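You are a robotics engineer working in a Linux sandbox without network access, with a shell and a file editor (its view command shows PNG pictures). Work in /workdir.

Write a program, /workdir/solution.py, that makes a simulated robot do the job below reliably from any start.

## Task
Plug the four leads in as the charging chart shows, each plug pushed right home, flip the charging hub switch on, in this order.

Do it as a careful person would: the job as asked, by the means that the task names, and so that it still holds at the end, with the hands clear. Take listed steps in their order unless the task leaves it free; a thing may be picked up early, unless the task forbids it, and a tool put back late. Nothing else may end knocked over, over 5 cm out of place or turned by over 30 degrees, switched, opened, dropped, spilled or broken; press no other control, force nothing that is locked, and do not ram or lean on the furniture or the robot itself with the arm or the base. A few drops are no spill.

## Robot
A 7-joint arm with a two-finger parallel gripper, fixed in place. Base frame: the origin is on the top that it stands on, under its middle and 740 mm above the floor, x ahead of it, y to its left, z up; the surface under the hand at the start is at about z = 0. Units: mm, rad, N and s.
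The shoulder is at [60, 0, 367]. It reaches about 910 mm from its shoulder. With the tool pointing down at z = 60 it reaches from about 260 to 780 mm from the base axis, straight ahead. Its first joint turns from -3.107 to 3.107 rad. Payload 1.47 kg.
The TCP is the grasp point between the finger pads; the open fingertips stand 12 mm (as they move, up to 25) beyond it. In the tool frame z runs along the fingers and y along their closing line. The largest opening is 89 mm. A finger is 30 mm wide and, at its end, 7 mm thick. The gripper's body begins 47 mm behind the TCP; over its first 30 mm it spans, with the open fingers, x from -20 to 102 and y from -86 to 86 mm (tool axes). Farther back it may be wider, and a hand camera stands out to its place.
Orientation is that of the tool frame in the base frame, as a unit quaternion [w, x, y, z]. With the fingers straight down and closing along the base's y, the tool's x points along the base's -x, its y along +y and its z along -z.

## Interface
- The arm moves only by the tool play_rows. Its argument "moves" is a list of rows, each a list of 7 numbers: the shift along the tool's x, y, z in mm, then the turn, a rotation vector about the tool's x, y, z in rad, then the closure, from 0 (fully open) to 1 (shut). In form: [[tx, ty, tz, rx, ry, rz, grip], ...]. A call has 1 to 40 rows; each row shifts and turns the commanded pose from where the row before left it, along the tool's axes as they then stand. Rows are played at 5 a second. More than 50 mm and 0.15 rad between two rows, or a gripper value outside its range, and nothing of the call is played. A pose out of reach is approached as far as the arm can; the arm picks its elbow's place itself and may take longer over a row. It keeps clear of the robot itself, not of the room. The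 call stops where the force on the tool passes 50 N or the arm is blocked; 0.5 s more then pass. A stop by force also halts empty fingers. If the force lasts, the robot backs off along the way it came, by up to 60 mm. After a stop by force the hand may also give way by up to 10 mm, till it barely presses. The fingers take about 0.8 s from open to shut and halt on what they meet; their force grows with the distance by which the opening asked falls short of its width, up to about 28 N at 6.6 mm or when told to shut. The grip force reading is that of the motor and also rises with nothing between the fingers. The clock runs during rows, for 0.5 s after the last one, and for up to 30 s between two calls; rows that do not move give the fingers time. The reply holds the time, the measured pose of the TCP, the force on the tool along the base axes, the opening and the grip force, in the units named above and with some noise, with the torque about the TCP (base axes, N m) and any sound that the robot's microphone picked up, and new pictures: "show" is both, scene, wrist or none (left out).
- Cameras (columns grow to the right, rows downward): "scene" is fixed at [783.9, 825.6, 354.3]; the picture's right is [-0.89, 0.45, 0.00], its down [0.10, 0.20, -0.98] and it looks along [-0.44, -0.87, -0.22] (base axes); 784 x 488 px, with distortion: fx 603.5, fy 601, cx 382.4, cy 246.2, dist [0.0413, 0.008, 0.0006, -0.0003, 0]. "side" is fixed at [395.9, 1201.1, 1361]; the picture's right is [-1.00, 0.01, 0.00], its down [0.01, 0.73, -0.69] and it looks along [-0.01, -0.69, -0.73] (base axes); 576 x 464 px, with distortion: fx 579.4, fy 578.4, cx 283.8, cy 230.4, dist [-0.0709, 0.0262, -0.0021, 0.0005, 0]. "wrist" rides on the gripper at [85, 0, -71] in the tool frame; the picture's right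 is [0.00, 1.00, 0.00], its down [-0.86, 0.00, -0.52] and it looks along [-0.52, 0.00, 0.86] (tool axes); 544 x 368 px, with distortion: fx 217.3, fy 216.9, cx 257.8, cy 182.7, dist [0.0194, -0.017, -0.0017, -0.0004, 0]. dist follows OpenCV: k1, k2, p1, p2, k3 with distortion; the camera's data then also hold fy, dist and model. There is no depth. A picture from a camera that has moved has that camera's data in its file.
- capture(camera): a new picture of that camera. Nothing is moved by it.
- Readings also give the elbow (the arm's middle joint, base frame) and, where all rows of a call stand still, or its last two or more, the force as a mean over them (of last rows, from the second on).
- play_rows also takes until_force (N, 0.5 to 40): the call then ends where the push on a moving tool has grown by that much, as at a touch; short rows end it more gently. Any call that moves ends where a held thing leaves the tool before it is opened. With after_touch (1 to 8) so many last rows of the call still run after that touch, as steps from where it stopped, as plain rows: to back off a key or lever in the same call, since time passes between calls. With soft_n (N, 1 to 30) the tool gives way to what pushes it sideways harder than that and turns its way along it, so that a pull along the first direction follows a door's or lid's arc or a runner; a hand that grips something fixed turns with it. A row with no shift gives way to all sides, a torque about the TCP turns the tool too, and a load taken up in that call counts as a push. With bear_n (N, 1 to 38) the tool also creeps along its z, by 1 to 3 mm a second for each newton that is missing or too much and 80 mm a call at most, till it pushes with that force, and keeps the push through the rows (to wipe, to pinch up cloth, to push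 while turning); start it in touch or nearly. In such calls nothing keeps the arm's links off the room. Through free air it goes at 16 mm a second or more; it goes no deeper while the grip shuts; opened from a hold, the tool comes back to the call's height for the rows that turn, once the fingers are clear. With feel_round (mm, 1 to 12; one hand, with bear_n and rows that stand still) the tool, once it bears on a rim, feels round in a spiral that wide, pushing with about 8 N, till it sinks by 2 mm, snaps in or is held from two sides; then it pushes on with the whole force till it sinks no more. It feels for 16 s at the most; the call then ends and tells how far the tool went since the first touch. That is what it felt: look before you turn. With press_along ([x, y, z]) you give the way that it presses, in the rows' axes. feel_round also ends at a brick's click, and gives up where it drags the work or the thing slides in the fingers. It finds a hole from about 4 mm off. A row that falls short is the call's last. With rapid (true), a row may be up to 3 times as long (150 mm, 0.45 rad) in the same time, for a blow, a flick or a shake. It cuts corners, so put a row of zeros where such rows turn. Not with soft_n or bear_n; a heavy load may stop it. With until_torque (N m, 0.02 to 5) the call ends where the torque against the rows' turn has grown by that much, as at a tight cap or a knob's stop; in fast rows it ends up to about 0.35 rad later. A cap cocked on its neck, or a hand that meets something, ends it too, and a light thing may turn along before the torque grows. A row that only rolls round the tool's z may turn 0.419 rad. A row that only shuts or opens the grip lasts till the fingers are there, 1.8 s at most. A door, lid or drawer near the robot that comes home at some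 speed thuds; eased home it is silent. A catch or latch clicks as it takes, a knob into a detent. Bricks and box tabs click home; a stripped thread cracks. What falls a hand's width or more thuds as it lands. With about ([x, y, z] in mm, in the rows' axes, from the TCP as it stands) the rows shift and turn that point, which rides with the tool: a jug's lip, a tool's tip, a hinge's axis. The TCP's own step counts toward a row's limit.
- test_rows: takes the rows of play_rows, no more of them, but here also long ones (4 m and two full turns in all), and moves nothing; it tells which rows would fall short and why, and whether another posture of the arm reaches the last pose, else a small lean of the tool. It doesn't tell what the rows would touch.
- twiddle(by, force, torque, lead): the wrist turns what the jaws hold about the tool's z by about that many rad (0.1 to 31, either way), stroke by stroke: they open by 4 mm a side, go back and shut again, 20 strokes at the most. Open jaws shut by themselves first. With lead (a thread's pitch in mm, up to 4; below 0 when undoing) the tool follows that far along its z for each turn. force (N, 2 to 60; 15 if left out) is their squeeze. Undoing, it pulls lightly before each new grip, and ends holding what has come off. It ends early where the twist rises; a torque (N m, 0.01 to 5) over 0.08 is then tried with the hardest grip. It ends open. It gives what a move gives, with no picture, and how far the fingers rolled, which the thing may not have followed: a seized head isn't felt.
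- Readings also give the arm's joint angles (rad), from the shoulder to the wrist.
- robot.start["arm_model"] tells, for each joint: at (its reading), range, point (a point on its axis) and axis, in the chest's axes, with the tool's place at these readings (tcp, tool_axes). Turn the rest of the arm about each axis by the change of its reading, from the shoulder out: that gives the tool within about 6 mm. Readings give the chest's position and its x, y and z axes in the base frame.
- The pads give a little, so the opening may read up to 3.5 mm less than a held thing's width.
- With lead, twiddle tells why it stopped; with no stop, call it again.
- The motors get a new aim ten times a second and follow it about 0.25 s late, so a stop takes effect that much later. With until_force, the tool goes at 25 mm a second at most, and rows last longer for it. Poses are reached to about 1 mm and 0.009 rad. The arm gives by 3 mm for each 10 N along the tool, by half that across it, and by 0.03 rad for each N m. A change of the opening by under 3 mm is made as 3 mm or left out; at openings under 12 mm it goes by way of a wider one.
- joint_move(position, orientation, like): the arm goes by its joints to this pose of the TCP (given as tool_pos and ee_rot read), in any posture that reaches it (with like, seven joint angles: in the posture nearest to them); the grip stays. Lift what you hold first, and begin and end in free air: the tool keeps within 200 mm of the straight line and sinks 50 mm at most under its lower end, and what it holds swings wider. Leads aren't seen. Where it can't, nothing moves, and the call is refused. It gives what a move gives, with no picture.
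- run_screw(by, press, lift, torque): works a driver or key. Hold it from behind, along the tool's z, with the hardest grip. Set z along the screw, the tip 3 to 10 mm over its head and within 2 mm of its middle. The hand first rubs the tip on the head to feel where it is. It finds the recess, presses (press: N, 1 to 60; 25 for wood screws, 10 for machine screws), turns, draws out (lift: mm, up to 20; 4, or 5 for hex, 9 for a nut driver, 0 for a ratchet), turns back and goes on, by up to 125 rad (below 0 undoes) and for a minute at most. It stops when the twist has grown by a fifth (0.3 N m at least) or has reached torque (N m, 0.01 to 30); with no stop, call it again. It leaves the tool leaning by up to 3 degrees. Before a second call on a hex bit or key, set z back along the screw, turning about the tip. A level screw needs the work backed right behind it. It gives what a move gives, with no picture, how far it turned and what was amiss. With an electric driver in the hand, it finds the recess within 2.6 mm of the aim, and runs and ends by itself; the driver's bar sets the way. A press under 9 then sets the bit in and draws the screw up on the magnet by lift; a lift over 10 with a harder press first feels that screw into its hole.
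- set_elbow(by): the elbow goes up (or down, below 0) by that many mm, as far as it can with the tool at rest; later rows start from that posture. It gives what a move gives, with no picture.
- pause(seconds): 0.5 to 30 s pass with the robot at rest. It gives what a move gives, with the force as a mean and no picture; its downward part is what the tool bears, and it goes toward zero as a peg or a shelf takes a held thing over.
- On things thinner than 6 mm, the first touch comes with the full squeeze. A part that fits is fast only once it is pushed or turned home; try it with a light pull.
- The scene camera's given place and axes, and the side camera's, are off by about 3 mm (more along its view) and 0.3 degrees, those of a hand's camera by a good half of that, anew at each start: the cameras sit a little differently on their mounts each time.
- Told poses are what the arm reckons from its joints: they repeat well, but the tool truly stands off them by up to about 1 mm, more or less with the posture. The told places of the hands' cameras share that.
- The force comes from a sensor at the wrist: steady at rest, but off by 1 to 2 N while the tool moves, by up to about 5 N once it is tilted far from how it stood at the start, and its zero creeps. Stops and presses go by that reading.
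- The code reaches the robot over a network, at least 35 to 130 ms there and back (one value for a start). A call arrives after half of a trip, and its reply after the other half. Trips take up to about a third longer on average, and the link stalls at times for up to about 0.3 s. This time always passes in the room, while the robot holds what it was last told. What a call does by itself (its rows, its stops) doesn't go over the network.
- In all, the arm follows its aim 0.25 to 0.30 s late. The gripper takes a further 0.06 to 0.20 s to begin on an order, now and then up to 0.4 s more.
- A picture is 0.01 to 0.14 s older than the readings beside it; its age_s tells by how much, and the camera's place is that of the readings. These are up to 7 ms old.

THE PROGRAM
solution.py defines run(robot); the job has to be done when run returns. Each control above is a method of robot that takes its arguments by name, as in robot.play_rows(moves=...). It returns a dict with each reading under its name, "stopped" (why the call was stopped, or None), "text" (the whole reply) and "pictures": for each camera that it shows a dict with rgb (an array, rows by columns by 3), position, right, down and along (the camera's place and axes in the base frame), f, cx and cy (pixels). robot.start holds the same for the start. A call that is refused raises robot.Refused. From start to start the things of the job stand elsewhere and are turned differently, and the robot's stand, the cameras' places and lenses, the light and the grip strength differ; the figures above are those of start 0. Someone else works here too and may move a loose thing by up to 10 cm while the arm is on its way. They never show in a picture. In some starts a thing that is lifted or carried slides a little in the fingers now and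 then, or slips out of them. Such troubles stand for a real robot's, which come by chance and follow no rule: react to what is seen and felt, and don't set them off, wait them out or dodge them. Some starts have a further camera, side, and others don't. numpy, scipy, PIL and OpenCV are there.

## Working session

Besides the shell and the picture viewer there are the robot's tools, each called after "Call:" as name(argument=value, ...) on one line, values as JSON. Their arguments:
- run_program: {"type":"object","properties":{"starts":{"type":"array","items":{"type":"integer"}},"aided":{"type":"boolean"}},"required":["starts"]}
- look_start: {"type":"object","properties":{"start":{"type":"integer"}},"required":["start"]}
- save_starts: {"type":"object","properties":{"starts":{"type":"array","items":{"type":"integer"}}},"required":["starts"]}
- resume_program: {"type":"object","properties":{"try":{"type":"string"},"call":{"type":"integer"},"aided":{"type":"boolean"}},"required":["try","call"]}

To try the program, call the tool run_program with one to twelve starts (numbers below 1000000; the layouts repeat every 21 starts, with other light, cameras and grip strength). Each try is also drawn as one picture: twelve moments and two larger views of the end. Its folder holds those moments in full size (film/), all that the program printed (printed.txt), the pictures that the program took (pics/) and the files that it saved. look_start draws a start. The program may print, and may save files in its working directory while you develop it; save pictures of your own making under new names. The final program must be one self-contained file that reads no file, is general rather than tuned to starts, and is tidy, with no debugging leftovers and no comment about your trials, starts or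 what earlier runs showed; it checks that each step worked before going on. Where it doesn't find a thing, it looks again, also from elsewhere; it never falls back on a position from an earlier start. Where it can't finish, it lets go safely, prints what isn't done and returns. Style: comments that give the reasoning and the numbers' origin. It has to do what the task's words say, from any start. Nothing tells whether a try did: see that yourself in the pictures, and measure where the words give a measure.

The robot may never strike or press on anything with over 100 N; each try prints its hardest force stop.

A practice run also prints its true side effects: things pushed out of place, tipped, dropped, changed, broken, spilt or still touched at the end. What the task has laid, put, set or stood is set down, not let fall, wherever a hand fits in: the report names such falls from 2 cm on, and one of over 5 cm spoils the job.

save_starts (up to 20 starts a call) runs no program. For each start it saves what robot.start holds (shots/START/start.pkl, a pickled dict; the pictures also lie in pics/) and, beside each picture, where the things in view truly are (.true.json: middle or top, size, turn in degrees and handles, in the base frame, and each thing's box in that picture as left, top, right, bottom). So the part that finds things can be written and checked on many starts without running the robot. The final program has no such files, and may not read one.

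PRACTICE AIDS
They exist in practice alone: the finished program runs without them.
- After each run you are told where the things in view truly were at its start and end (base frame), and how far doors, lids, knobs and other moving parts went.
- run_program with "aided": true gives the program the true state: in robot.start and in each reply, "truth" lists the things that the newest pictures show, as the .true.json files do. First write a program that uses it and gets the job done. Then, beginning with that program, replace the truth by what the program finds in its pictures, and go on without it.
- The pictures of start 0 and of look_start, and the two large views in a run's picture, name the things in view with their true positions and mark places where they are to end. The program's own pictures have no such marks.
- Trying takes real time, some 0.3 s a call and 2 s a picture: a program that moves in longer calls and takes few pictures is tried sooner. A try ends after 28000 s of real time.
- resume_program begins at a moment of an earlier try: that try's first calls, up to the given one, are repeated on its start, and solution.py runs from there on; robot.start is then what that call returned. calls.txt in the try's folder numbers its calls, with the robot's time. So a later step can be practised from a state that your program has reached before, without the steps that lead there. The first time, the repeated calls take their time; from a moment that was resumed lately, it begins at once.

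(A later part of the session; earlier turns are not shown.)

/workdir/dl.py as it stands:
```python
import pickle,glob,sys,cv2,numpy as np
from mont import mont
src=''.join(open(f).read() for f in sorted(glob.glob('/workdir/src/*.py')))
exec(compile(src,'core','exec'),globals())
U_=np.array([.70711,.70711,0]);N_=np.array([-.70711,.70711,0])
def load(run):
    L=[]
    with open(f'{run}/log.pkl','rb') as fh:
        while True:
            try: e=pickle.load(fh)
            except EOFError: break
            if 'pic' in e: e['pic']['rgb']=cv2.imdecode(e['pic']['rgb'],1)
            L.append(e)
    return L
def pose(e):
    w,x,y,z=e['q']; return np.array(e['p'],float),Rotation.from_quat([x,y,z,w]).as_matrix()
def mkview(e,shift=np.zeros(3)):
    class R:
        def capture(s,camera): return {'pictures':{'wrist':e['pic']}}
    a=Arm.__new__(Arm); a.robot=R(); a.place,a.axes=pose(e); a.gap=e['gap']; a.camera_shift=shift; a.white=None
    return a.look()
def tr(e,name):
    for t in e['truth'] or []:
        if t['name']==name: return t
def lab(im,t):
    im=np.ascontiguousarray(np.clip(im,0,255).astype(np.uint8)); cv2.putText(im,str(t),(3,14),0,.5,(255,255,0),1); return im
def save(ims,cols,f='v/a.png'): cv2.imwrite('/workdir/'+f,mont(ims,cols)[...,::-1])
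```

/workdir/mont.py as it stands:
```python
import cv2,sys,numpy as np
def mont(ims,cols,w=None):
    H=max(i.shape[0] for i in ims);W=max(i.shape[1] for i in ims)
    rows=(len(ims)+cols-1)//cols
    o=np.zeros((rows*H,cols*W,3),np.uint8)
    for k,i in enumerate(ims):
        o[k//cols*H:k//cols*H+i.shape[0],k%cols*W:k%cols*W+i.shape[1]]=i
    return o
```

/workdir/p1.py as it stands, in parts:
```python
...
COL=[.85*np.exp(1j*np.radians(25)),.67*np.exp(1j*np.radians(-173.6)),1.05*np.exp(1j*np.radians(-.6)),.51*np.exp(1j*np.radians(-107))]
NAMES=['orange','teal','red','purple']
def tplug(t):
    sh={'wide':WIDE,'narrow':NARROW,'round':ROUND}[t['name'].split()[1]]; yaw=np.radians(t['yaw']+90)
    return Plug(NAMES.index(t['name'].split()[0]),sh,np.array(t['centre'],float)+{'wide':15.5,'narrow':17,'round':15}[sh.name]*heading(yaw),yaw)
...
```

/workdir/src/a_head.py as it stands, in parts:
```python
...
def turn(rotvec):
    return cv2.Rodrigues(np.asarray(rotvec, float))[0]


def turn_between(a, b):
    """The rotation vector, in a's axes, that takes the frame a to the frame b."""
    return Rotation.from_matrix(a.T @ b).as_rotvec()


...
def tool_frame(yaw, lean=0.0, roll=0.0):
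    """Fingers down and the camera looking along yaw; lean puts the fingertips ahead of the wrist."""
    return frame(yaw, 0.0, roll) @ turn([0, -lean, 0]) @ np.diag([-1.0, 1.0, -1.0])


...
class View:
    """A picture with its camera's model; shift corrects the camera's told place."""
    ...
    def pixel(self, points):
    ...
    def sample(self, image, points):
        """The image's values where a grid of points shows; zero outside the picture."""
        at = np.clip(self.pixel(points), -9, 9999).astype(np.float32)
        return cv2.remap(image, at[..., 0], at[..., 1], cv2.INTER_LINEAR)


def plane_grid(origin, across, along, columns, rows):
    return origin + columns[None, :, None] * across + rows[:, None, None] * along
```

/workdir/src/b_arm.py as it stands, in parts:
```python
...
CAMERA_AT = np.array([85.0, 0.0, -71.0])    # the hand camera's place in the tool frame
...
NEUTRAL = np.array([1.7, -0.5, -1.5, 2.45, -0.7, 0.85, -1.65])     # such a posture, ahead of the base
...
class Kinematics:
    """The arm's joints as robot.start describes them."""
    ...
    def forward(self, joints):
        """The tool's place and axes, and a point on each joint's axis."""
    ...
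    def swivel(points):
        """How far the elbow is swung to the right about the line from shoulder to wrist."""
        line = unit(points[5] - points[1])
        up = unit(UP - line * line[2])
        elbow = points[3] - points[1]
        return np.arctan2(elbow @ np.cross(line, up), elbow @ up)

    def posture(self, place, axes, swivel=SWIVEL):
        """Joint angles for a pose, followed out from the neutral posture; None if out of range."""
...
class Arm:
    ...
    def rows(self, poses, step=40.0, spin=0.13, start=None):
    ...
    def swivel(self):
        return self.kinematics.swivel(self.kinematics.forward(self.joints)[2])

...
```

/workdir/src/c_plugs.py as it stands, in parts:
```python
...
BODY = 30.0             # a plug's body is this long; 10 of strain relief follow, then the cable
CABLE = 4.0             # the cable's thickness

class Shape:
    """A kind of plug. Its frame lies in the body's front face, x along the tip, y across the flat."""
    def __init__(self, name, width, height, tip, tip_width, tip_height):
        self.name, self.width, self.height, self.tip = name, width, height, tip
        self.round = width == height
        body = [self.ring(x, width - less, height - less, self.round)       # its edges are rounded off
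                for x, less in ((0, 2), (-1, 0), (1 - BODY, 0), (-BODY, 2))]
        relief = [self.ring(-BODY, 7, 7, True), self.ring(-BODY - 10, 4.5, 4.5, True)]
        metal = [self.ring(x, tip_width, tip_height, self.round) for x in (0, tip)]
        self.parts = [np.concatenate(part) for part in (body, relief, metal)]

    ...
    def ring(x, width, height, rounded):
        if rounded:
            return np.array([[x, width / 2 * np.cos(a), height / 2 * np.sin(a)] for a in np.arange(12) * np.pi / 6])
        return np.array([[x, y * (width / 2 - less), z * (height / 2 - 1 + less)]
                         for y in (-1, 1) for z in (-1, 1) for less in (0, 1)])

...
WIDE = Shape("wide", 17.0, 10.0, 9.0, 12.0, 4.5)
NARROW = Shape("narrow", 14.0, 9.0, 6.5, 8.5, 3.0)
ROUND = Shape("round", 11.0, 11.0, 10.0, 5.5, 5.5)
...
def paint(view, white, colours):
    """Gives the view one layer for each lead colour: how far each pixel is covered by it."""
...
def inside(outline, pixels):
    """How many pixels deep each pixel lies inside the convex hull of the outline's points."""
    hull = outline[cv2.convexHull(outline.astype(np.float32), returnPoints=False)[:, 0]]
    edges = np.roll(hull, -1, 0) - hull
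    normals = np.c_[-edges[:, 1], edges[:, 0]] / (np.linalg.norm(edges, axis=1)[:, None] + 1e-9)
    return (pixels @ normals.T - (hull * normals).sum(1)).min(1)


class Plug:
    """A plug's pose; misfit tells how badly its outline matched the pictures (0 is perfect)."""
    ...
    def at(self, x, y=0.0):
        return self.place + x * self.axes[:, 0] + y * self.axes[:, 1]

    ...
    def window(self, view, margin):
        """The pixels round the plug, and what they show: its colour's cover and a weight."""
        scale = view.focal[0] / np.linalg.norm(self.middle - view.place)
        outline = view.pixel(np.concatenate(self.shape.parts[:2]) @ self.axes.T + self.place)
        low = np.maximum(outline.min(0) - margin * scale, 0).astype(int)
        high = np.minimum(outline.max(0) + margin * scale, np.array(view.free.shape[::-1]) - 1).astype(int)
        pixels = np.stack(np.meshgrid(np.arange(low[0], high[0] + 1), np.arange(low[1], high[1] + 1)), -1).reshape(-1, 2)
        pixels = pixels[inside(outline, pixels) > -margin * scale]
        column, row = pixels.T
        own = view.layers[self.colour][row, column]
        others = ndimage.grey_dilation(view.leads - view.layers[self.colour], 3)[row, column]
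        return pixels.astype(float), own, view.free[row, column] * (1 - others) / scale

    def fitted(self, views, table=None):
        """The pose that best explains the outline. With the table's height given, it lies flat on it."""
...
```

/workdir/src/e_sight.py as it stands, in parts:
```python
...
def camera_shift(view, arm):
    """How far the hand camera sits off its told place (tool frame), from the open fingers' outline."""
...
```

```bash
cd /workdir; cat > seg.sh <<'E'
#!/bin/sh
# seg.sh RUN N : log of the N-th attempt, compact
awk -v n=$2 '$3=="next"{k++} k==n' runs/$1/dev.txt | cut -c1-4,12-170 | sed 's/  */ /g; s/STOP.*//; s/\[ /[/g' | grep -v " pic [0-9]* \(survey\|hover\)" | awk '{ if ($2=="push") printf "%s%s%s%s%s ", $3,$4,","$5","$6,$8,$9; else printf "\n%s ", $0}'; echo
E
sh seg.sh 008_start1 2; sh seg.sh 008_start11 4;  sh seg.sh 008_start19 3; sh seg.sh 008_start1 6
cat > k1.py <<'E'
from dl import *
d=pickle.load(open('shots/0/start.pkl','rb')); k=Kinematics(d); lim=k.limits.copy(); k.limits[:]=[-9,9]
for p,yaw in (((455,-1,110),47),((558,303,130),190),((451,342,130),228),((351,103,130),68),((287,60,130),74),((420,180,130),69),((575,36,130),247),((405,154,130),133)):
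    for sw in (.3,.55,.9):
        q=k.posture(np.array(p,float),tool_frame(np.radians(yaw),.15),sw); print(p,yaw,sw,None if q is None else q.round(2))
E
python3 k1.py
```

```text
 32 next tooth {'port1': 7, 'baby': 8, 'tooth': -16, 'port3': 206, 'face': 205, 'port4': 62, 'night': 5} 
 36 free <teal round [103.3 52.6 5.5] yaw 257 pitch 7 roll 6 mis 0.06 | err [-1.8 -2. 1.9] tilt 90 z [0.0, 12.0]> 
 36 examined <teal round [103.1 52.5 5.5] yaw 258 pitch 0 roll 0 mis 0.06 | err [-1.7 -1.9 -0.5] tilt 90 z [0.0, 12.0]> 
 36 litter 0.0 
 40 touch [0. 0.3 -1.5] [-0.5 0. 0.6]  
 42 gap 10.8 [0.1 0.1 -0.5] [-0.8 0. -0.3] 
 44 pic 9 lifted 
 49 pic 10 ready 
 52 touch 0 0 0.8 [0.5 0.2 -0.7]  0.8[0.2,2.8,1.10.8 1.5[-2.3,5.,2.3] 2.3[-3.,6.7,2.5] 3.1[-3.5,8.6,2.7] 3.5[-4.8,10.7,3.10.8 3.6[-5.9,12.5,3.5] 3.8[-7.4,15.6,4.2] 3.7[-6.7,17.2,3.5] 3.9[-9.6,19.9,4.9] 4.4[-11.3,22.6,6.1] 4.5[-10.5,24.4,6.3] 6.3[-10.3,25.2,4.3] 6.7[-10.5,26.1,4.3] 7.6[-9.,26.4,3.10.8 9.8[-10.9,28.,4.2] 12.4[-9.5,27.8,3.8] 
 70 pic 11 trouble 
 76 TROUBLE the plug did not go in 

 97 next tooth {'port1': 246, 'baby': 211, 'port2': 207, 'tooth': 7, 'face': 301} 
 101 free <teal round [134.9 94. 3.9] yaw 223 pitch 9 roll -2 mis 0.07 | err [-0.6 -1.2 0.3] tilt 90 z [0.0, 11.0]> 
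 101 examined <teal round [135.5 94.3 5.5] yaw 225 pitch 0 roll 0 mis 0.10 | err [-1. -1.1 -0.5] tilt 90 z [0.0, 11.0]> 
 101 litter 0.06717779 
 105 touch [0.5 -0.3 -1.6] [0.2 0.8 0.6]  
 107 gap 10.8 [0.1 -0.4 -0.8] [-0.2 0.5 0.1] 
 109 pic 21 lifted 
 113 pic 22 ready 
 116 touch 0 0 -1.7 [-0.6 -0.1 0.2]  -1.5[-1.6,2.4,0.4] -0.8[-4.,4.1,1.4] -0.0[-4.3,5.6,1.9] 0.0[-5.6,8.3,2.7] 1.5[-5.,8.4,2.4] 1.8[-6.4,11.2,3.1] 1.9[-7.6,13.6,3.7] 2.1[-8.1,15.6,3.3] 2.5[-8.7,17.3,3.5] 2.6[-8.8,18.9,4.10.8 3.1[-11.7,21.8,5.2] 3.2[-11.6,23.2,5.5] 3.7[-11.8,25.2,4.2] 4.8[-10.6,26.7,3.8] 6.8[-11.8,26.4,3.9] 8.5[-11.2,27.6,3.10.8 
 134 pic 23 trouble 
 140 TROUBLE the plug did not go in 

 40 next port4 {'port1': 77, 'baby': 204, 'port2': 206, 'tooth': 206, 'port3': 8, 'face': 340, 'port4': -13} 
 44 free <purple wide [-18.2 296.3 4.3] yaw 161 pitch 7 roll -6 mis 0.07 | err [-2.1 -0.6 1.2] tilt 90 z [0.0, 10.0]> 
 44 examined <purple wide [-18. 296.2 5. ] yaw 162 pitch 0 roll 0 mis 0.07 | err [-2.2 -0.3 0. ] tilt 90 z [0.0, 10.0]> 
 44 litter 0.47737604 
 47 touch [0.2 1.2 -1.4] [0. -0.2 1.1]  
 49 gap 16.8 [0.4 0.6 -0.6] [-0.2 -0.2 0.5] 
 51 pic 10 lifted 
 54 pic 11 ready 
 57 touch 0 0 3.3 [-0.3 0. 0.1]  6.2[-0.5,-0.1,0.0.0 8.6[-0.4,0.3,0.1] 10.4[-0.4,0.1,-0.1] 13.4[-0.4,-0.1,0.1] 15.5[-0.3,1.3,0.5] 15.5[-0.3,4.8,0.8] 15.5[-2.2,7.8,2.4] 15.5[-2.5,11.8,3.2] 15.5[-2.8,15.4,3.7] 15.5[-4.1,18.2,5.0.0 15.5[-2.8,21.1,5.1] 15.5[-3.,24.8,5.9] 15.7[-4.8,28.1,6.9] 15.6[-4.9,31.8,7.4] 15.7[-7.5,35.1,11.4] 15.6[-7.8,38.7,12.4] 
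 75 pic 12 trouble 
 81 TROUBLE the plug did not go in 

 120 next baby {'baby': 242, 'tooth': 251, 'port3': 266, 'face': 265, 'port4': 319, 'night': 349} 
 124 free <orange narrow [20.9 59.2 4.8] yaw 356 pitch 9 roll 14 mis 0.07 | err [-1.9 0.4 2.4] tilt 90 z [0.0, 9.0]> 
 124 examined <orange narrow [21. 59.1 4.5] yaw 354 pitch 0 roll 0 mis 0.08 | err [-2. -0.5 -0.5] tilt 90 z [0.0, 9.0]> 
 124 litter 29.063026 
 127 touch [1. -1.2 0.4] [0. -0.6 1. ]  
 129 gap 14.0 [0. -0.1 0.9] [-1. 1.3 -0.7] 
 131 pic 25 lifted 
 134 pic 26 trouble 
 140 TROUBLE the lead is caught 
(455, -1, 110) 47 0.3 [ 2.04 -0.37 -2.21  2.58 -0.6   0.31 -3.61]
(455, -1, 110) 47 0.55 [ 1.79 -0.61 -1.99  2.52 -1.03  0.49 -3.31]
(455, -1, 110) 47 0.9 [ 1.63 -0.94 -1.82  2.49 -1.32  0.79 -3.15]
(558, 303, 130) 190 0.3 [ 3.33 -0.78 -2.71  1.56 -0.29  1.02  0.53]
(558, 303, 130) 190 0.55 [ 3.12 -0.89 -2.4   1.54 -0.56  1.1   0.68]
(558, 303, 130) 190 0.9 [ 2.93 -1.1  -2.06  1.51 -0.9   1.26  0.84]
(451, 342, 130) 228 0.3 [ 3.39 -0.62 -2.61  1.86 -0.4   0.93  0.16]
(451, 342, 130) 228 0.55 [ 3.13 -0.76 -2.28  1.84 -0.67  1.03  0.33]
(451, 342, 130) 228 0.9 [ 2.94 -1.02 -1.97  1.8  -0.99  1.24  0.49]
(351, 103, 130) 68 0.3 [ 1.46 -0.31 -1.37  2.88 -0.58  0.31 -3.68]
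(351, 103, 130) 68 0.55 [ 1.57 -0.55 -1.55  2.82 -1.03  0.49 -3.37]
(351, 103, 130) 68 0.9 [ 1.59 -0.9  -1.59  2.78 -1.31  0.79 -3.2 ]
(287, 60, 130) 74 0.3 [ 0.69 -0.44 -0.77  3.11 -0.47  0.35 -4.03]
(287, 60, 130) 74 0.55 [ 0.96 -0.6  -1.19  3.06 -0.95  0.5  -3.71]
(287, 60, 130) 74 0.9 [ 1.11 -0.91 -1.43  3.02 -1.27  0.79 -3.52]
(420, 180, 130) 69 0.3 [ 2.39 -0.34 -2.07  2.57 -0.54  0.36 -3.56]
(420, 180, 130) 69 0.55 [ 2.19 -0.58 -1.89  2.52 -0.96  0.53 -3.26]
(420, 180, 130) 69 0.9 [ 2.08 -0.92 -1.75  2.48 -1.26  0.82 -3.09]
(575, 36, 130) 247 0.3 [ 2.73 -0.58 -2.57  1.95 -0.59  0.86 -0.65]
(575, 36, 130) 247 0.55 [ 2.46 -0.73 -2.25  1.92 -0.85  1.   -0.49]
(575, 36, 130) 247 0.9 [ 2.27 -1.   -1.94  1.89 -1.14  1.23 -0.36]
(405, 154, 130) 133 0.3 [ 2.33 -0.34 -2.03  2.53 -0.32  0.55 -4.89]
(405, 154, 130) 133 0.55 [ 2.14 -0.58 -1.86  2.49 -0.71  0.67 -4.61]
(405, 154, 130) 133 0.9 [ 2.04 -0.92 -1.74  2.45 -1.05  0.93 -4.38]
```

```bash
cd /workdir; cat > k2.py <<'E'
from dl import *
import json
d=pickle.load(open('shots/0/start.pkl','rb')); k=Kinematics(d); lim=k.limits.copy(); k.limits[:]=[-9,9]
SW=set()
for s in range(21):
    for f in glob.glob(f'shots/{s}/pics/*.true.json'):
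        T=json.load(open(f)); T=T if isinstance(T,list) else T['things']
        for t in T:
            if 'switch' in t['name']: SW.add(tuple(t['centre'][:2]))
print(sorted(SW))
np.set_printoptions(linewidth=150,suppress=True)
N0=NEUTRAL.copy()
F=least_squares(lambda q:(lambda p,r,pts:np.r_[p-[430,50,200],200*turn_between(tool_frame(.3,.15),r),60*(k.swivel(pts)-.55)])(*k.forward(q)),[-1.4,.5,1.6,2.4,2.2,-.7,1.]).x; print(F.round(2))
for sw in ((487,-6),(593,-112),(557,65),(557,136)):
  for u in (-275,40,120,285):
    p=np.r_[sw,52.]+u*U_+70*N_; out=[]
    for base in (N0+[-np.pi,1,np.pi,0,0,0,0],F):
        NEUTRAL[:]=base; q=k.posture(p,tool_frame(-np.pi/4,.15),.7); out.append(None if q is None else q.round(1))
    print(sw,u,*out)
E
python3 k2.py
```

```text
[(487.0, -6.0), (487.0, 65.0), (487.0, 136.0), (522.0, -112.0), (522.0, -41.0), (522.0, 30.0), (522.0, 100.0), (557.0, -76.0), (557.0, -6.0), (557.0, 65.0), (593.0, -41.0)]
[-0.93  0.55  1.36  2.21  2.34 -0.8   0.62]
(487, -6) -275 [-2.4  0.7  1.1  2.9 -2.   0.6 -1.7] [-1.6  0.7  1.1  3.   1.1 -0.7  2.2]
(487, -6) 40 [-0.9  0.8  1.   2.4 -1.5  0.8 -1.1] [-0.4  0.9  0.9  2.1  1.8 -0.8  2.2]
(487, -6) 120 [-0.6  0.9  0.9  2.1 -1.3  0.8 -1.1] [-0.2  1.1  0.8  1.7  2.  -0.9  2. ]
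(487, -6) 285 [-0.1  1.1  0.8  1.5 -1.1  1.  -1.3] None
(593, -112) -275 [-2.   0.8  1.   2.5 -1.6  0.6 -2. ] [-1.5  0.9  1.   2.3  1.7 -0.7  1.4]
(593, -112) 40 [-0.9  0.9  0.9  2.  -1.3  0.8 -1.5] [-0.5  1.1  0.8  1.5  2.  -0.9  1.6]
(593, -112) 120 [-0.7  1.   0.9  1.8 -1.2  0.8 -1.5] [-0.2  1.3  0.7  1.   2.2 -1.   1.4]
(593, -112) 285 [-0.2  1.3  0.7  1.1 -1.   1.  -1.7] None
(557, 65) -275 [-1.9  0.7  1.2  2.8 -1.9  0.7 -1.4] [-1.1  0.8  1.1  2.8  1.3 -0.8  2.4]
(557, 65) 40 [-0.6  0.9  0.9  2.1 -1.3  0.8 -1.1] [-0.1  1.1  0.8  1.6  2.  -0.9  2. ]
(557, 65) 120 [-0.3  1.   0.9  1.8 -1.2  0.9 -1.2] [ 0.2  1.3  0.7  0.9  2.2 -1.1  1.7]
(557, 65) 285 [ 0.3  1.4  0.7  0.7 -0.9  1.2 -1.6] None
(557, 136) -275 [-1.6  0.7  1.2  2.9 -1.8  0.7 -1.1] [-0.8  0.8  1.1  2.8  1.3 -0.8  2.7]
(557, 136) 40 [-0.4  1.   0.9  2.  -1.3  0.9 -1.1] [ 0.1  1.2  0.8  1.4  2.1 -1.   2. ]
(557, 136) 120 [-0.1  1.1  0.8  1.6 -1.1  0.9 -1.2] None
(557, 136) 285 None None
```

```bash
cd /workdir; cat > sh2.py <<'E'
# usage: sh2.py RUN:idx[,idx] ... [xK] [c] -> montage (c = crop round the fingers)
from dl import *
k=1;crop=False;ims=[];cols=None
for a in sys.argv[1:]:
    if a[0]=='x': k=float(a[1:])
    elif a=='c': crop=True
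    elif a[0]=='n': cols=int(a[1:])
for a in sys.argv[1:]:
    if ':' not in a: continue
    r,ii=a.split(':'); L=load(glob.glob(f'runs/{r.replace("_","_start")}')[0]); I=[]
    for t in ii.split(','): I+=[int(t)] if t.lstrip('-').isdigit() else [i for i,e in enumerate(L) if e['tag']==t]
    for i in I:
        im=L[i]['pic']['rgb']; im=im[150:310,198:318] if crop else im
        ims.append(lab(cv2.resize(im,None,fx=k,fy=k,interpolation=cv2.INTER_CUBIC),f"{r} {i} {L[i]['tag']}"))
save(ims,cols or max(1,int(1700/ims[0].shape[1])))
E
python3 sh2.py 008_1:9,10,11 008_11:22,23 008_19:10,11 008_1:25,26; python3 - <<'E'
from dl import *
for r,ii,n in (('008_start1',(9,10,11,12),'teal round plug'),('008_start19',(10,11),'purple wide plug')):
    L=load('runs/'+r)
    for i in ii: t=tr(L[i],n); print(i,L[i]['p'],L[i]['gap'],t and (t['centre'],t['yaw'],t['tilt']))
E
```

```text
9 [604.8, 118.7, 78.4] 10.8 ([602.0, 107.0, 56.0], 168.0, 90)
10 [767.4, 258.0, 48.8] 10.8 ([782.0, 257.0, 29.0], -135.0, 90)
11 [781.4, 245.7, 47.1] 10.8 ([791.0, 250.0, 27.0], -135.0, 98)
12 [520.8, 44.6, 300.2] 21.2 ([790.0, 250.0, 30.0], -135.0, 91)
10 [283.5, 261.7, 78.1] 17.3 ([273.0, 266.0, 51.0], 72.0, 105)
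11 [425.4, 55.5, 50.4] 17.3 ([433.0, 49.0, 23.0], -136.0, 105)
```

View /workdir/v/a.png

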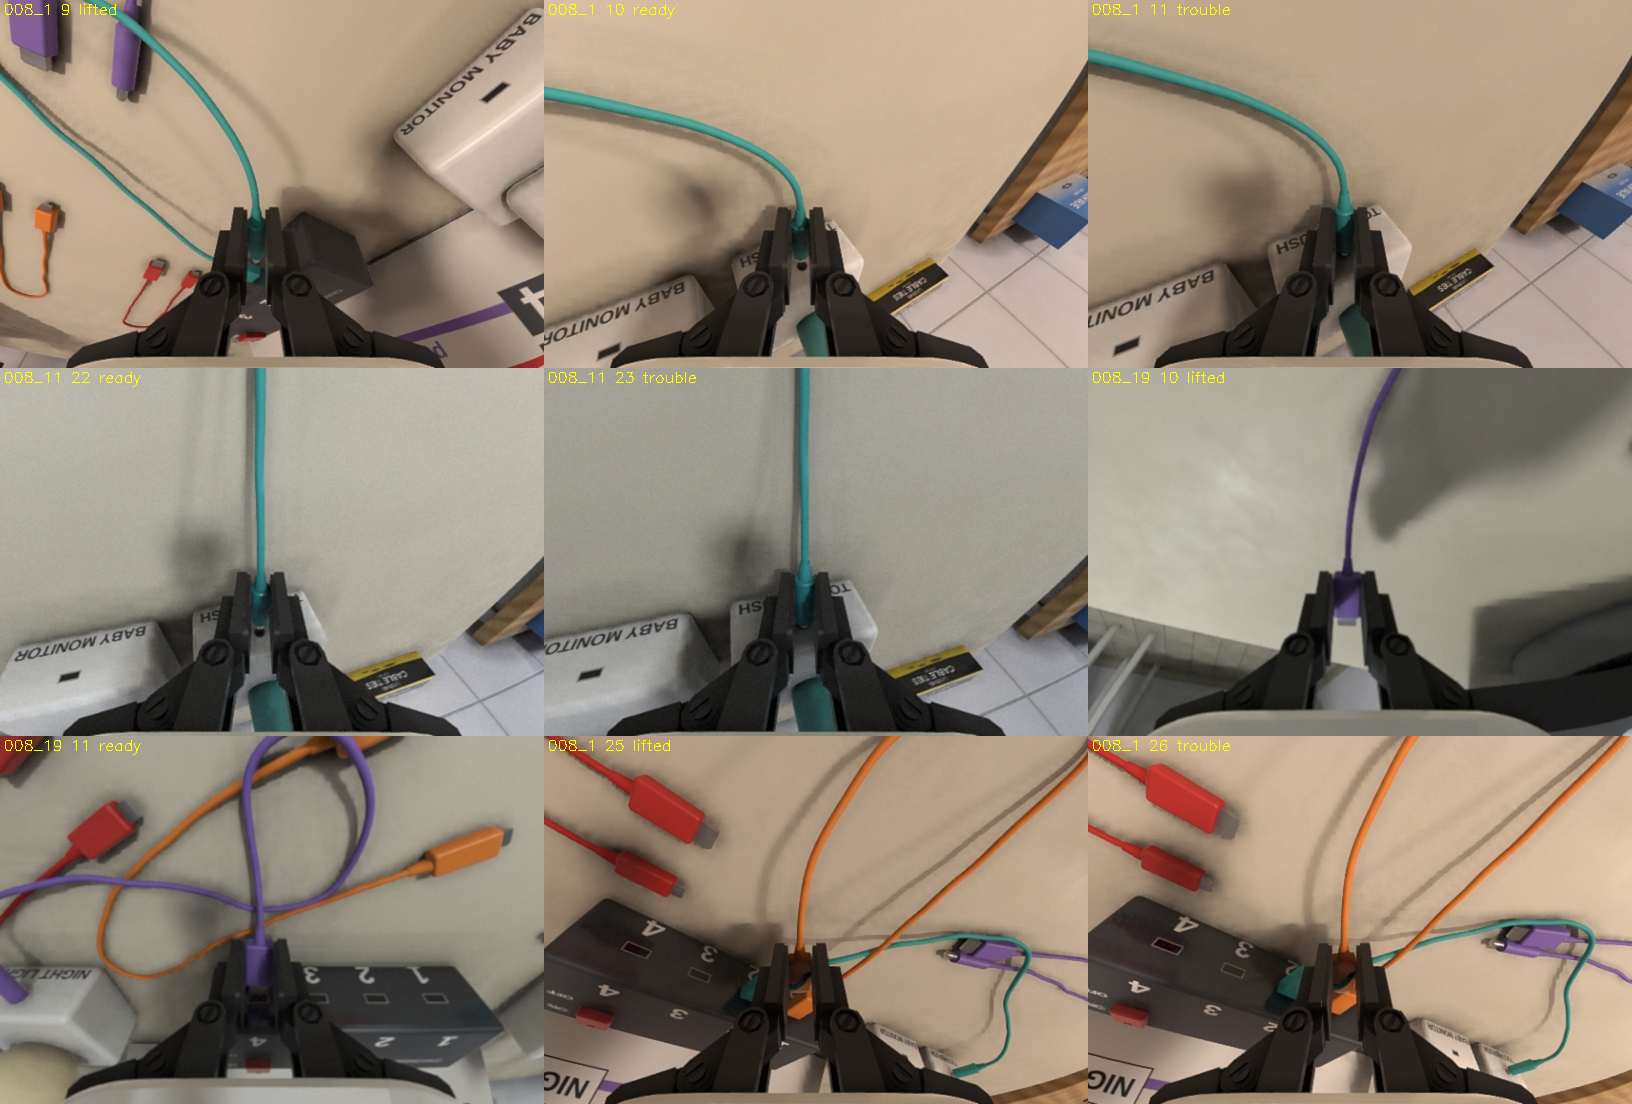

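```bash
cd /workdir
cat > p4.py <<'E'
from p1 import *
ims=[];C={k:[] for k in('wide','narrow','round')}
for s in (4,5,11,13,14,1,6,19):
    d=pickle.load(open(f'shots/{s}/start.pkl','rb')); 
    class A: pass
    a=A(); a.place,a.axes=pose(dict(p=d['tool_pos'],q=d['ee_rot'])); a.gap=d['finger_gap']; sh=camera_shift(View(d['pictures']['wrist']),a)
    for e in load(f'runs/006_start{s}'):
        if e['tag'] not in('h1','h2','dL','dL2','dR2','h3'): continue
        v=mkview(e,sh)
        for t in e['truth']:
            if 'plug' in t['name']:
                T=tplug(t); d=T.middle-v.place; C[T.shape.name].append((np.hypot(*d[:2])/-d[2]+np.linalg.norm(d)/400,s,v,T,t))
for k,c in C.items():
    c.sort(key=lambda x:x[0])
    for _,s,v,T,t in c[:4]:
        cen=np.array(t['centre'],float); cen[2]=T.shape.height/2+2
        im=v.sample(v.rgb,plane_grid(cen,T.axes[:,0],T.axes[:,1],np.arange(-32,30,1/6),np.arange(-14,14,1/6)))
        im=np.ascontiguousarray(im.clip(0,255).astype(np.uint8))
        for x in range(-30,30,5): cv2.line(im,((x+32)*6,150),((x+32)*6,168 if x else 140),(255,255,0),1)
        ims.append(lab(im,(s,((T.middle-v.place)@T.axes).round().tolist())))
save(ims,4)
E
python3 p4.py
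```

```text
(no output)
```

View /workdir/v/a.png

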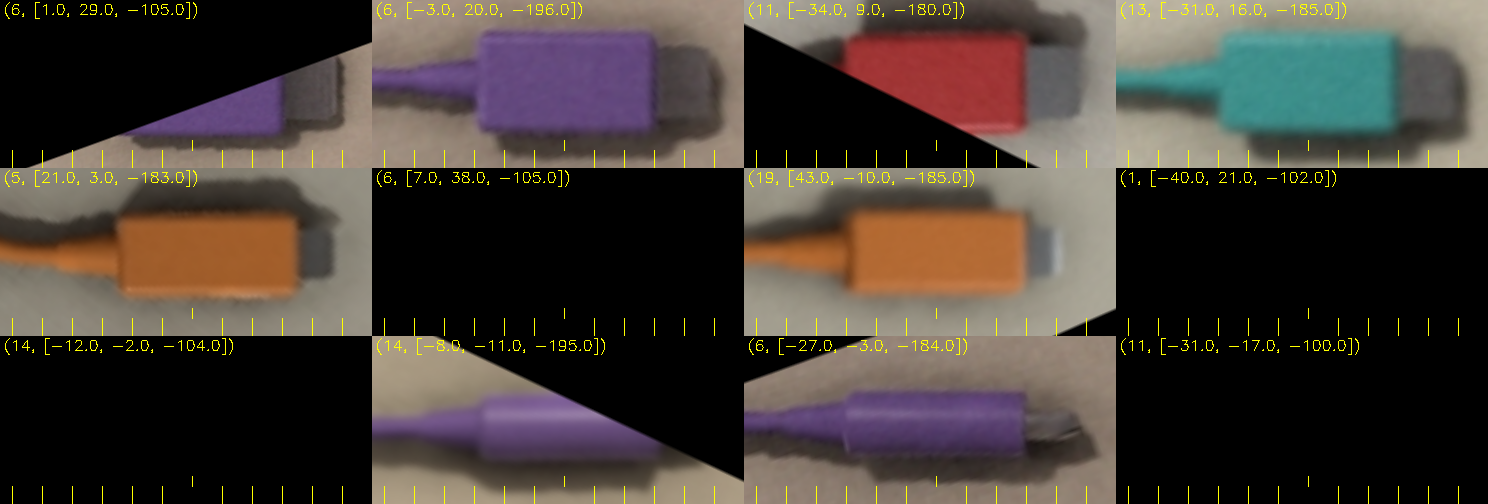

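```bash
cd /workdir; cat > p5.py <<'E'
from p1 import *
np.set_printoptions(suppress=True,linewidth=150,precision=2)
for s in (0,1,4,11,13,19):
    L=load(f'runs/008_start{s}'); w=np.median(L[0]['pic']['rgb'][:150].reshape(-1,3),0); rows=[]
    for e in L:
        if e['tag'] not in('hover1','hover2','survey'): continue
        v=mkview(e,e['extra']['shift']); paint(v,w,COL)
        for t in e['truth']:
            if 'plug' in t['name'] and t['centre'][2]<7 and t['tilt']==90 and t['foot_top_z'][1]<12:
                T=tplug(t); T=Plug(T.colour,T.shape,np.r_[T.place[:2],T.shape.height/2],T.yaw); px=v.pixel(T.middle)
                if not(30<px[0]<510 and 25<px[1]<190): continue
                p=T.fitted([v],0)
                if p.misfit<.1: rows.append((v,T.middle,v.pixel(p.middle),e['tag']))
    def res(x):
        o=[]
        for v,m,px,_ in rows:
            R=v.tool[1]; q=v.place+turn(R@x[3:]*.01).T@(m-v.place-R@x[:3]); o+=list(v.pixel(q)-px)
        return np.array(o)
    a=least_squares(res,np.zeros(6),loss='soft_l1',f_scale=.5); 
    print(s,len(rows),'shift',L[0]['extra']['shift'],'fit',a.x[:3],'rot deg',np.degrees(a.x[3:]*.01),'rms',res(np.zeros(6)).std().round(2),a.fun.std().round(2),[res(np.zeros(6)).reshape(-1,2)[[r[3]==k for r in rows]].mean(0) for k in('survey','hover1','hover2')])
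E
python3 p5.py
```

```text
0 52 shift [-1.2  -0.17  0.67] fit [-1.26 -0.91 -1.83] rot deg [-0.42 -0.08  0.21] rms 1.21 0.73 [array([1.29, 1.24]), array([0.26, 2.41]), array([0.15, 3.12])]
1 68 shift [1.7  0.52 0.74] fit [-1.11  0.4  -1.49] rot deg [-0.12  0.12  0.04] rms 0.54 0.42 [array([0.64, 0.38]), array([0.54, 1.19]), array([0.67, 1.69])]
4 88 shift [-2.23  0.51 -0.4 ] fit [-0.93 -0.67 -1.31] rot deg [ 0.    0.12 -0.35] rms 0.54 0.33 [array([ 0.1 , -0.04]), array([-0.13,  1.01]), array([0.55, 1.1 ])]
11 71 shift [-2.68 -1.62  4.21] fit [ 0.53 -0.46 -0.22] rot deg [-0.18 -0.38 -0.28] rms 0.67 0.58 [array([0.72, 1.21]), array([0.61, 1.16]), array([0.46, 1.18])]
13 56 shift [ 0.38  0.66 -0.54] fit [-1.23 -1.43 -1.78] rot deg [-0.38  0.13 -0.04] rms 0.48 0.35 [array([0.63, 0.31]), array([0.28, 1.5 ]), array([-0.28,  2.02])]
19 77 shift [ 0.78 -0.8  -0.92] fit [-1.32 -1.15 -0.61] rot deg [-0.43  0.26  0.04] rms 0.73 0.4 [array([ 1.12, -0.12]), array([0.42, 0.62]), array([-0.06,  1.27])]
```

```bash
cd /workdir; cat > p6.py <<'E'
from p1 import *
np.set_printoptions(suppress=True,linewidth=150,precision=1)
for s in (0,1,13):
    L=load(f'runs/008_start{s}'); w=np.median(L[0]['pic']['rgb'][:150].reshape(-1,3),0)
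    print(s,[(e['tag'][-3:],((np.array(e['pic']['position'])-pose(e)[0])@pose(e)[1]-CAMERA_AT).round(1).tolist(),e['pic'].get('age_s')) for e in L[:6]])
for s in (0,1,4,11,13,19):
    L=load(f'runs/008_start{s}'); w=np.median(L[0]['pic']['rgb'][:150].reshape(-1,3),0)
    for e in L:
        if e['tag']!='lifted': continue
        c,n,hp,ha=e['extra']['held']; t=tr(e,f'{NAMES[c]} {n} plug'); 
        if not t: continue
        T=tplug(t); v=mkview(e,e['extra']['shift']); paint(v,w,COL); P,R=v.tool
        H=Plug(c,T.shape,P+R@hp,np.arctan2(*(R@ha)[1::-1,0])); f=H.fitted([v],H.place[2]-T.shape.height/2)
        print(s,n,'truth-held',(T.place-H.place)@H.axes,t['tilt'],'fit-held',(f.place-H.place)@H.axes,round(f.misfit,2))
E
python3 p6.py
```

```text
0 [('vey', [-0.6, -0.4, 1.3], 0.026), ('er1', [0.1, 0.5, 1.2], 0.041), ('er2', [-0.2, 0.7, 1.3], 0.043), ('ted', [-0.2, 0.2, 1.3], 0.02), ('ady', [-0.2, -0.2, 1.3], 0.028), ('ome', [-0.4, -0.3, 1.5], 0.022)]
1 [('vey', [-0.2, 0.3, 1.0], 0.118), ('er1', [0.9, 0.0, 0.7], 0.098), ('er2', [0.2, 0.2, 1.1], 0.095), ('ted', [0.4, -0.2, 1.1], 0.104), ('ady', [0.6, 0.3, 1.4], 0.098), ('ome', [0.4, 0.4, 1.3], 0.099)]
13 [('vey', [0.0, 0.0, 0.9], 0.031), ('er1', [0.3, 0.3, 1.2], 0.038), ('er2', [-0.1, 0.3, 1.0], 0.022), ('ted', [0.1, 0.3, 1.3], 0.018), ('ady', [-0.1, 0.1, 1.1], 0.035), ('ome', [0.0, -0.3, 1.0], 0.038)]
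0 wide truth-held [ 1.9  0.8 -0.6] 90 fit-held [-1.9  1.6  0. ] 0.08
0 wide truth-held [ 2.2 -0.7  0.5] 90 fit-held [-1.4 -0.6  0. ] 0.09
0 narrow truth-held [ 2.8 -0.3  0.5] 90 fit-held [-1.8 -2.3  0. ] 0.11
0 wide truth-held [ 3.4 -0.1  0.3] 90 fit-held [-0.6 -0.9  0. ] 0.06
0 narrow truth-held [ 2.8 -0.   0.1] 90 fit-held [-1.3  0.7  0. ] 0.05
0 round truth-held [ 2.5 -0.3 -0. ] 90 fit-held [0.9 0.1 0. ] 0.09
0 wide truth-held [ 1.8 -0.6  0.2] 90 fit-held [0.2 0.6 0. ] 0.06
1 wide truth-held [1.3 0.1 0.4] 90 fit-held [ 0.2 -1.2  0. ] 0.06
1 round truth-held [ 1.9 -0.2 -0.2] 90 fit-held [-0.3 -1.6  0. ] 0.08
1 wide truth-held [ 1.5 -0.5  0. ] 90 fit-held [ 0.9 -0.1  0. ] 0.04
1 narrow truth-held [ 4.5  0.1 -0.9] 89 fit-held [ 2.6 -1.   0. ] 0.22
4 wide truth-held [ 0.6 -0.7 -0.4] 91 fit-held [-0.3 -0.6  0. ] 0.06
4 narrow truth-held [ 2.1 -1.   0.6] 90 fit-held [-0.8 -2.7  0. ] 0.15
11 wide truth-held [ 3.1 -0.1 -0.2] 90 fit-held [ 0.1 -1.2  0. ] 0.09
11 round truth-held [0.5 0.1 0.6] 90 fit-held [ 0.7 -0.7  0. ] 0.07
11 wide truth-held [ 0.9 -0.5  0.4] 90 fit-held [-0.1 -0.6  0. ] 0.05
11 round truth-held [0.6 0.2 0.4] 90 fit-held [ 0.5 -1.   0. ] 0.12
11 wide truth-held [ 0.3  0.7 -0.1] 90 fit-held [-1.2  1.1  0. ] 0.06
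13 wide truth-held [ 2.3 -0.2 -0.1] 90 fit-held [-1.3  1.8  0. ] 0.08
13 wide truth-held [2.  0.3 0.2] 90 fit-held [0.6 0.  0. ] 0.05
19 round truth-held [ 0.9 -0.2  0.5] 90 fit-held [-0.9 -0.9  0. ] 0.06
19 wide truth-held [ 1.8 -0.6 -4.6] 105 fit-held [-5.  -0.7  0. ] 0.04
```

```bash
cd /workdir; python3 - <<'E'
s=open('src/c_plugs.py').read()
s=s.replace('''        body = [self.ring(x, width - less, height - less, self.round)       # its edges are rounded off
                for x, less in ((0, 2), (-1, 0), (1 - BODY, 0), (-BODY, 2))]
''','''        body = [self.ring(x, width - 2 * less, height - 2 * less, self.round)
                for x, less in ((0, BEVEL), (-BEVEL, 0), (BEVEL - BODY, 0), (-BODY, BEVEL))]
''').replace('''y * (width / 2 - less), z * (height / 2 - 1 + less)]
                         for y in (-1, 1) for z in (-1, 1) for less in (0, 1)])''','''y * (width / 2 - less), z * (height / 2 - BEVEL + less)]
                         for y in (-1, 1) for z in (-1, 1) for less in (0, BEVEL)])''').replace("CABLE = 4.0 ","BEVEL = 1.5             # the body's edges are rounded off by about this\nCABLE = 4.0 ")
s=s.replace('''        pixels = pixels[inside(outline, pixels) > -margin * scale]
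''','''        cable = view.pixel(Shape.ring(0, 12, 12, True)[:, None] @ self.axes.T + [self.at(-BODY - 9), self.at(-BODY - 30)])
        pixels = pixels[(inside(outline, pixels) > -margin * scale) & (inside(cable.reshape(-1, 2), pixels) < 0)]
''').replace('"narrow", 14.0, 9.0, 6.5','"narrow", 14.0, 9.0, 6.0')
open('src/c_plugs.py','w').write(s)
E
cat > p7.py <<'E'
import dl
from p1 import *
np.set_printoptions(suppress=True,linewidth=150,precision=2)
D=[]
for s in (0,1,4,11,13,19):
    L=load(f'runs/008_start{s}'); w=np.median(L[0]['pic']['rgb'][:150].reshape(-1,3),0); n=0
    for e in L:
        if e['tag'] not in('hover1','hover2','survey','lifted'): continue
        n+=e['tag']=='survey'
        if e['tag']=='survey' and n>3: continue
        v=mkview(e,e['extra']['shift']); paint(v,w,COL)
        for t in e['truth']:
            if 'plug' in t['name'] and t['tilt']==90 and t['foot_top_z'][1]-t['foot_top_z'][0]<12:
                T=tplug(t); px=v.pixel(T.middle)
                if e['tag']=='lifted':
                    if t['centre'][2]<45: continue
                    z=T.place[2]
                elif t['centre'][2]>6 or not(30<px[0]<510 and 25<px[1]<190) or (e['tag']!='survey' and abs(px[0]-258)>75): continue
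                else: z=T.shape.height/2
                D.append((s,e['tag'],v,T,z))
for bev in (1,1.5,2,2.6):
    dl.BEVEL=bev; S={'wide':Shape("wide", 17.0, 10.0, 9.0, 12.0, 4.5),'narrow':Shape("narrow", 14.0, 9.0, 6., 8.5, 3.0),'round':Shape("round", 11.0, 11.0, 10.0, 5.5, 5.5)}; R=[]
    for s,tag,v,T,z in D:
        p=Plug(T.colour,S[T.shape.name],np.r_[T.place[:2],z],T.yaw).fitted([v],z-T.shape.height/2); R.append([*((p.place-T.place)@T.axes)[:2],p.misfit])
    R=np.array(R); tg=np.array([d[1] for d in D]); print(bev,*[(k,np.median(R[tg==k],0)*[1,1,10]) for k in('survey','hover1','hover2','lifted')])
st=np.array([d[0] for d in D]); sh=np.array([d[3].shape.name for d in D])
for s in set(st): print(s,[np.median(R[(st==s)&(tg==k),0]).round(1) for k in('survey','hover1','hover2','lifted')])
for s in set(sh): print(s,[np.median(R[(sh==s)&(tg==k),0]).round(1) for k in('survey','hover1','hover2','lifted')])
E
python3 p7.py | sed 's/np.float64//g; s/array//g'
```

```text
1 ('survey', ([-0.32,  0.27,  0.4 ])) ('hover1', ([-1.01, -0.16,  0.27])) ('hover2', ([-1.41, -0.32,  0.22])) ('lifted', ([-2.84, -0.52,  0.63]))
1.5 ('survey', ([-0.37,  0.27,  0.32])) ('hover1', ([-0.91, -0.12,  0.21])) ('hover2', ([-1.33, -0.33,  0.21])) ('lifted', ([-2.28, -0.12,  0.55]))
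2 ('survey', ([-0.39,  0.31,  0.29])) ('hover1', ([-0.8 , -0.12,  0.28])) ('hover2', ([-1.23, -0.31,  0.27])) ('lifted', ([-2.04, -0.16,  0.47]))
2.6 ('survey', ([-0.39,  0.25,  0.3 ])) ('hover1', ([-0.5 , -0.16,  0.46])) ('hover2', ([-1.  , -0.31,  0.43])) ('lifted', ([-1.99, -0.18,  0.53]))
0 [(-1.4), (-1.9), (-2.0), (-3.6)]
1 [(-0.9), (-0.7), (-0.8), (-0.8)]
4 [(-0.3), (-0.5), (-0.4), (-2.7)]
11 [(0.7), (0.1), (-0.3), (-1.4)]
13 [(-0.5), (-1.1), (-1.0), (-2.2)]
19 [(-1.7), (0.4), (-0.1), (nan)]
narrow [(-1.5), (-1.7), (-2.3), (-3.5)]
round [(0.8), (0.7), (0.4), (0.1)]
wide [(-0.4), (-0.9), (-1.0), (-1.6)]
numpy/_core/fromnumeric.py:3860: RuntimeWarning: Mean of empty slice.
  return _methods._mean(a, axis=axis, dtype=dtype,
numpy/_core/_methods.py:144: RuntimeWarning: invalid value encountered in scalar divide
  ret = ret.dtype.type(ret / rcount)
```

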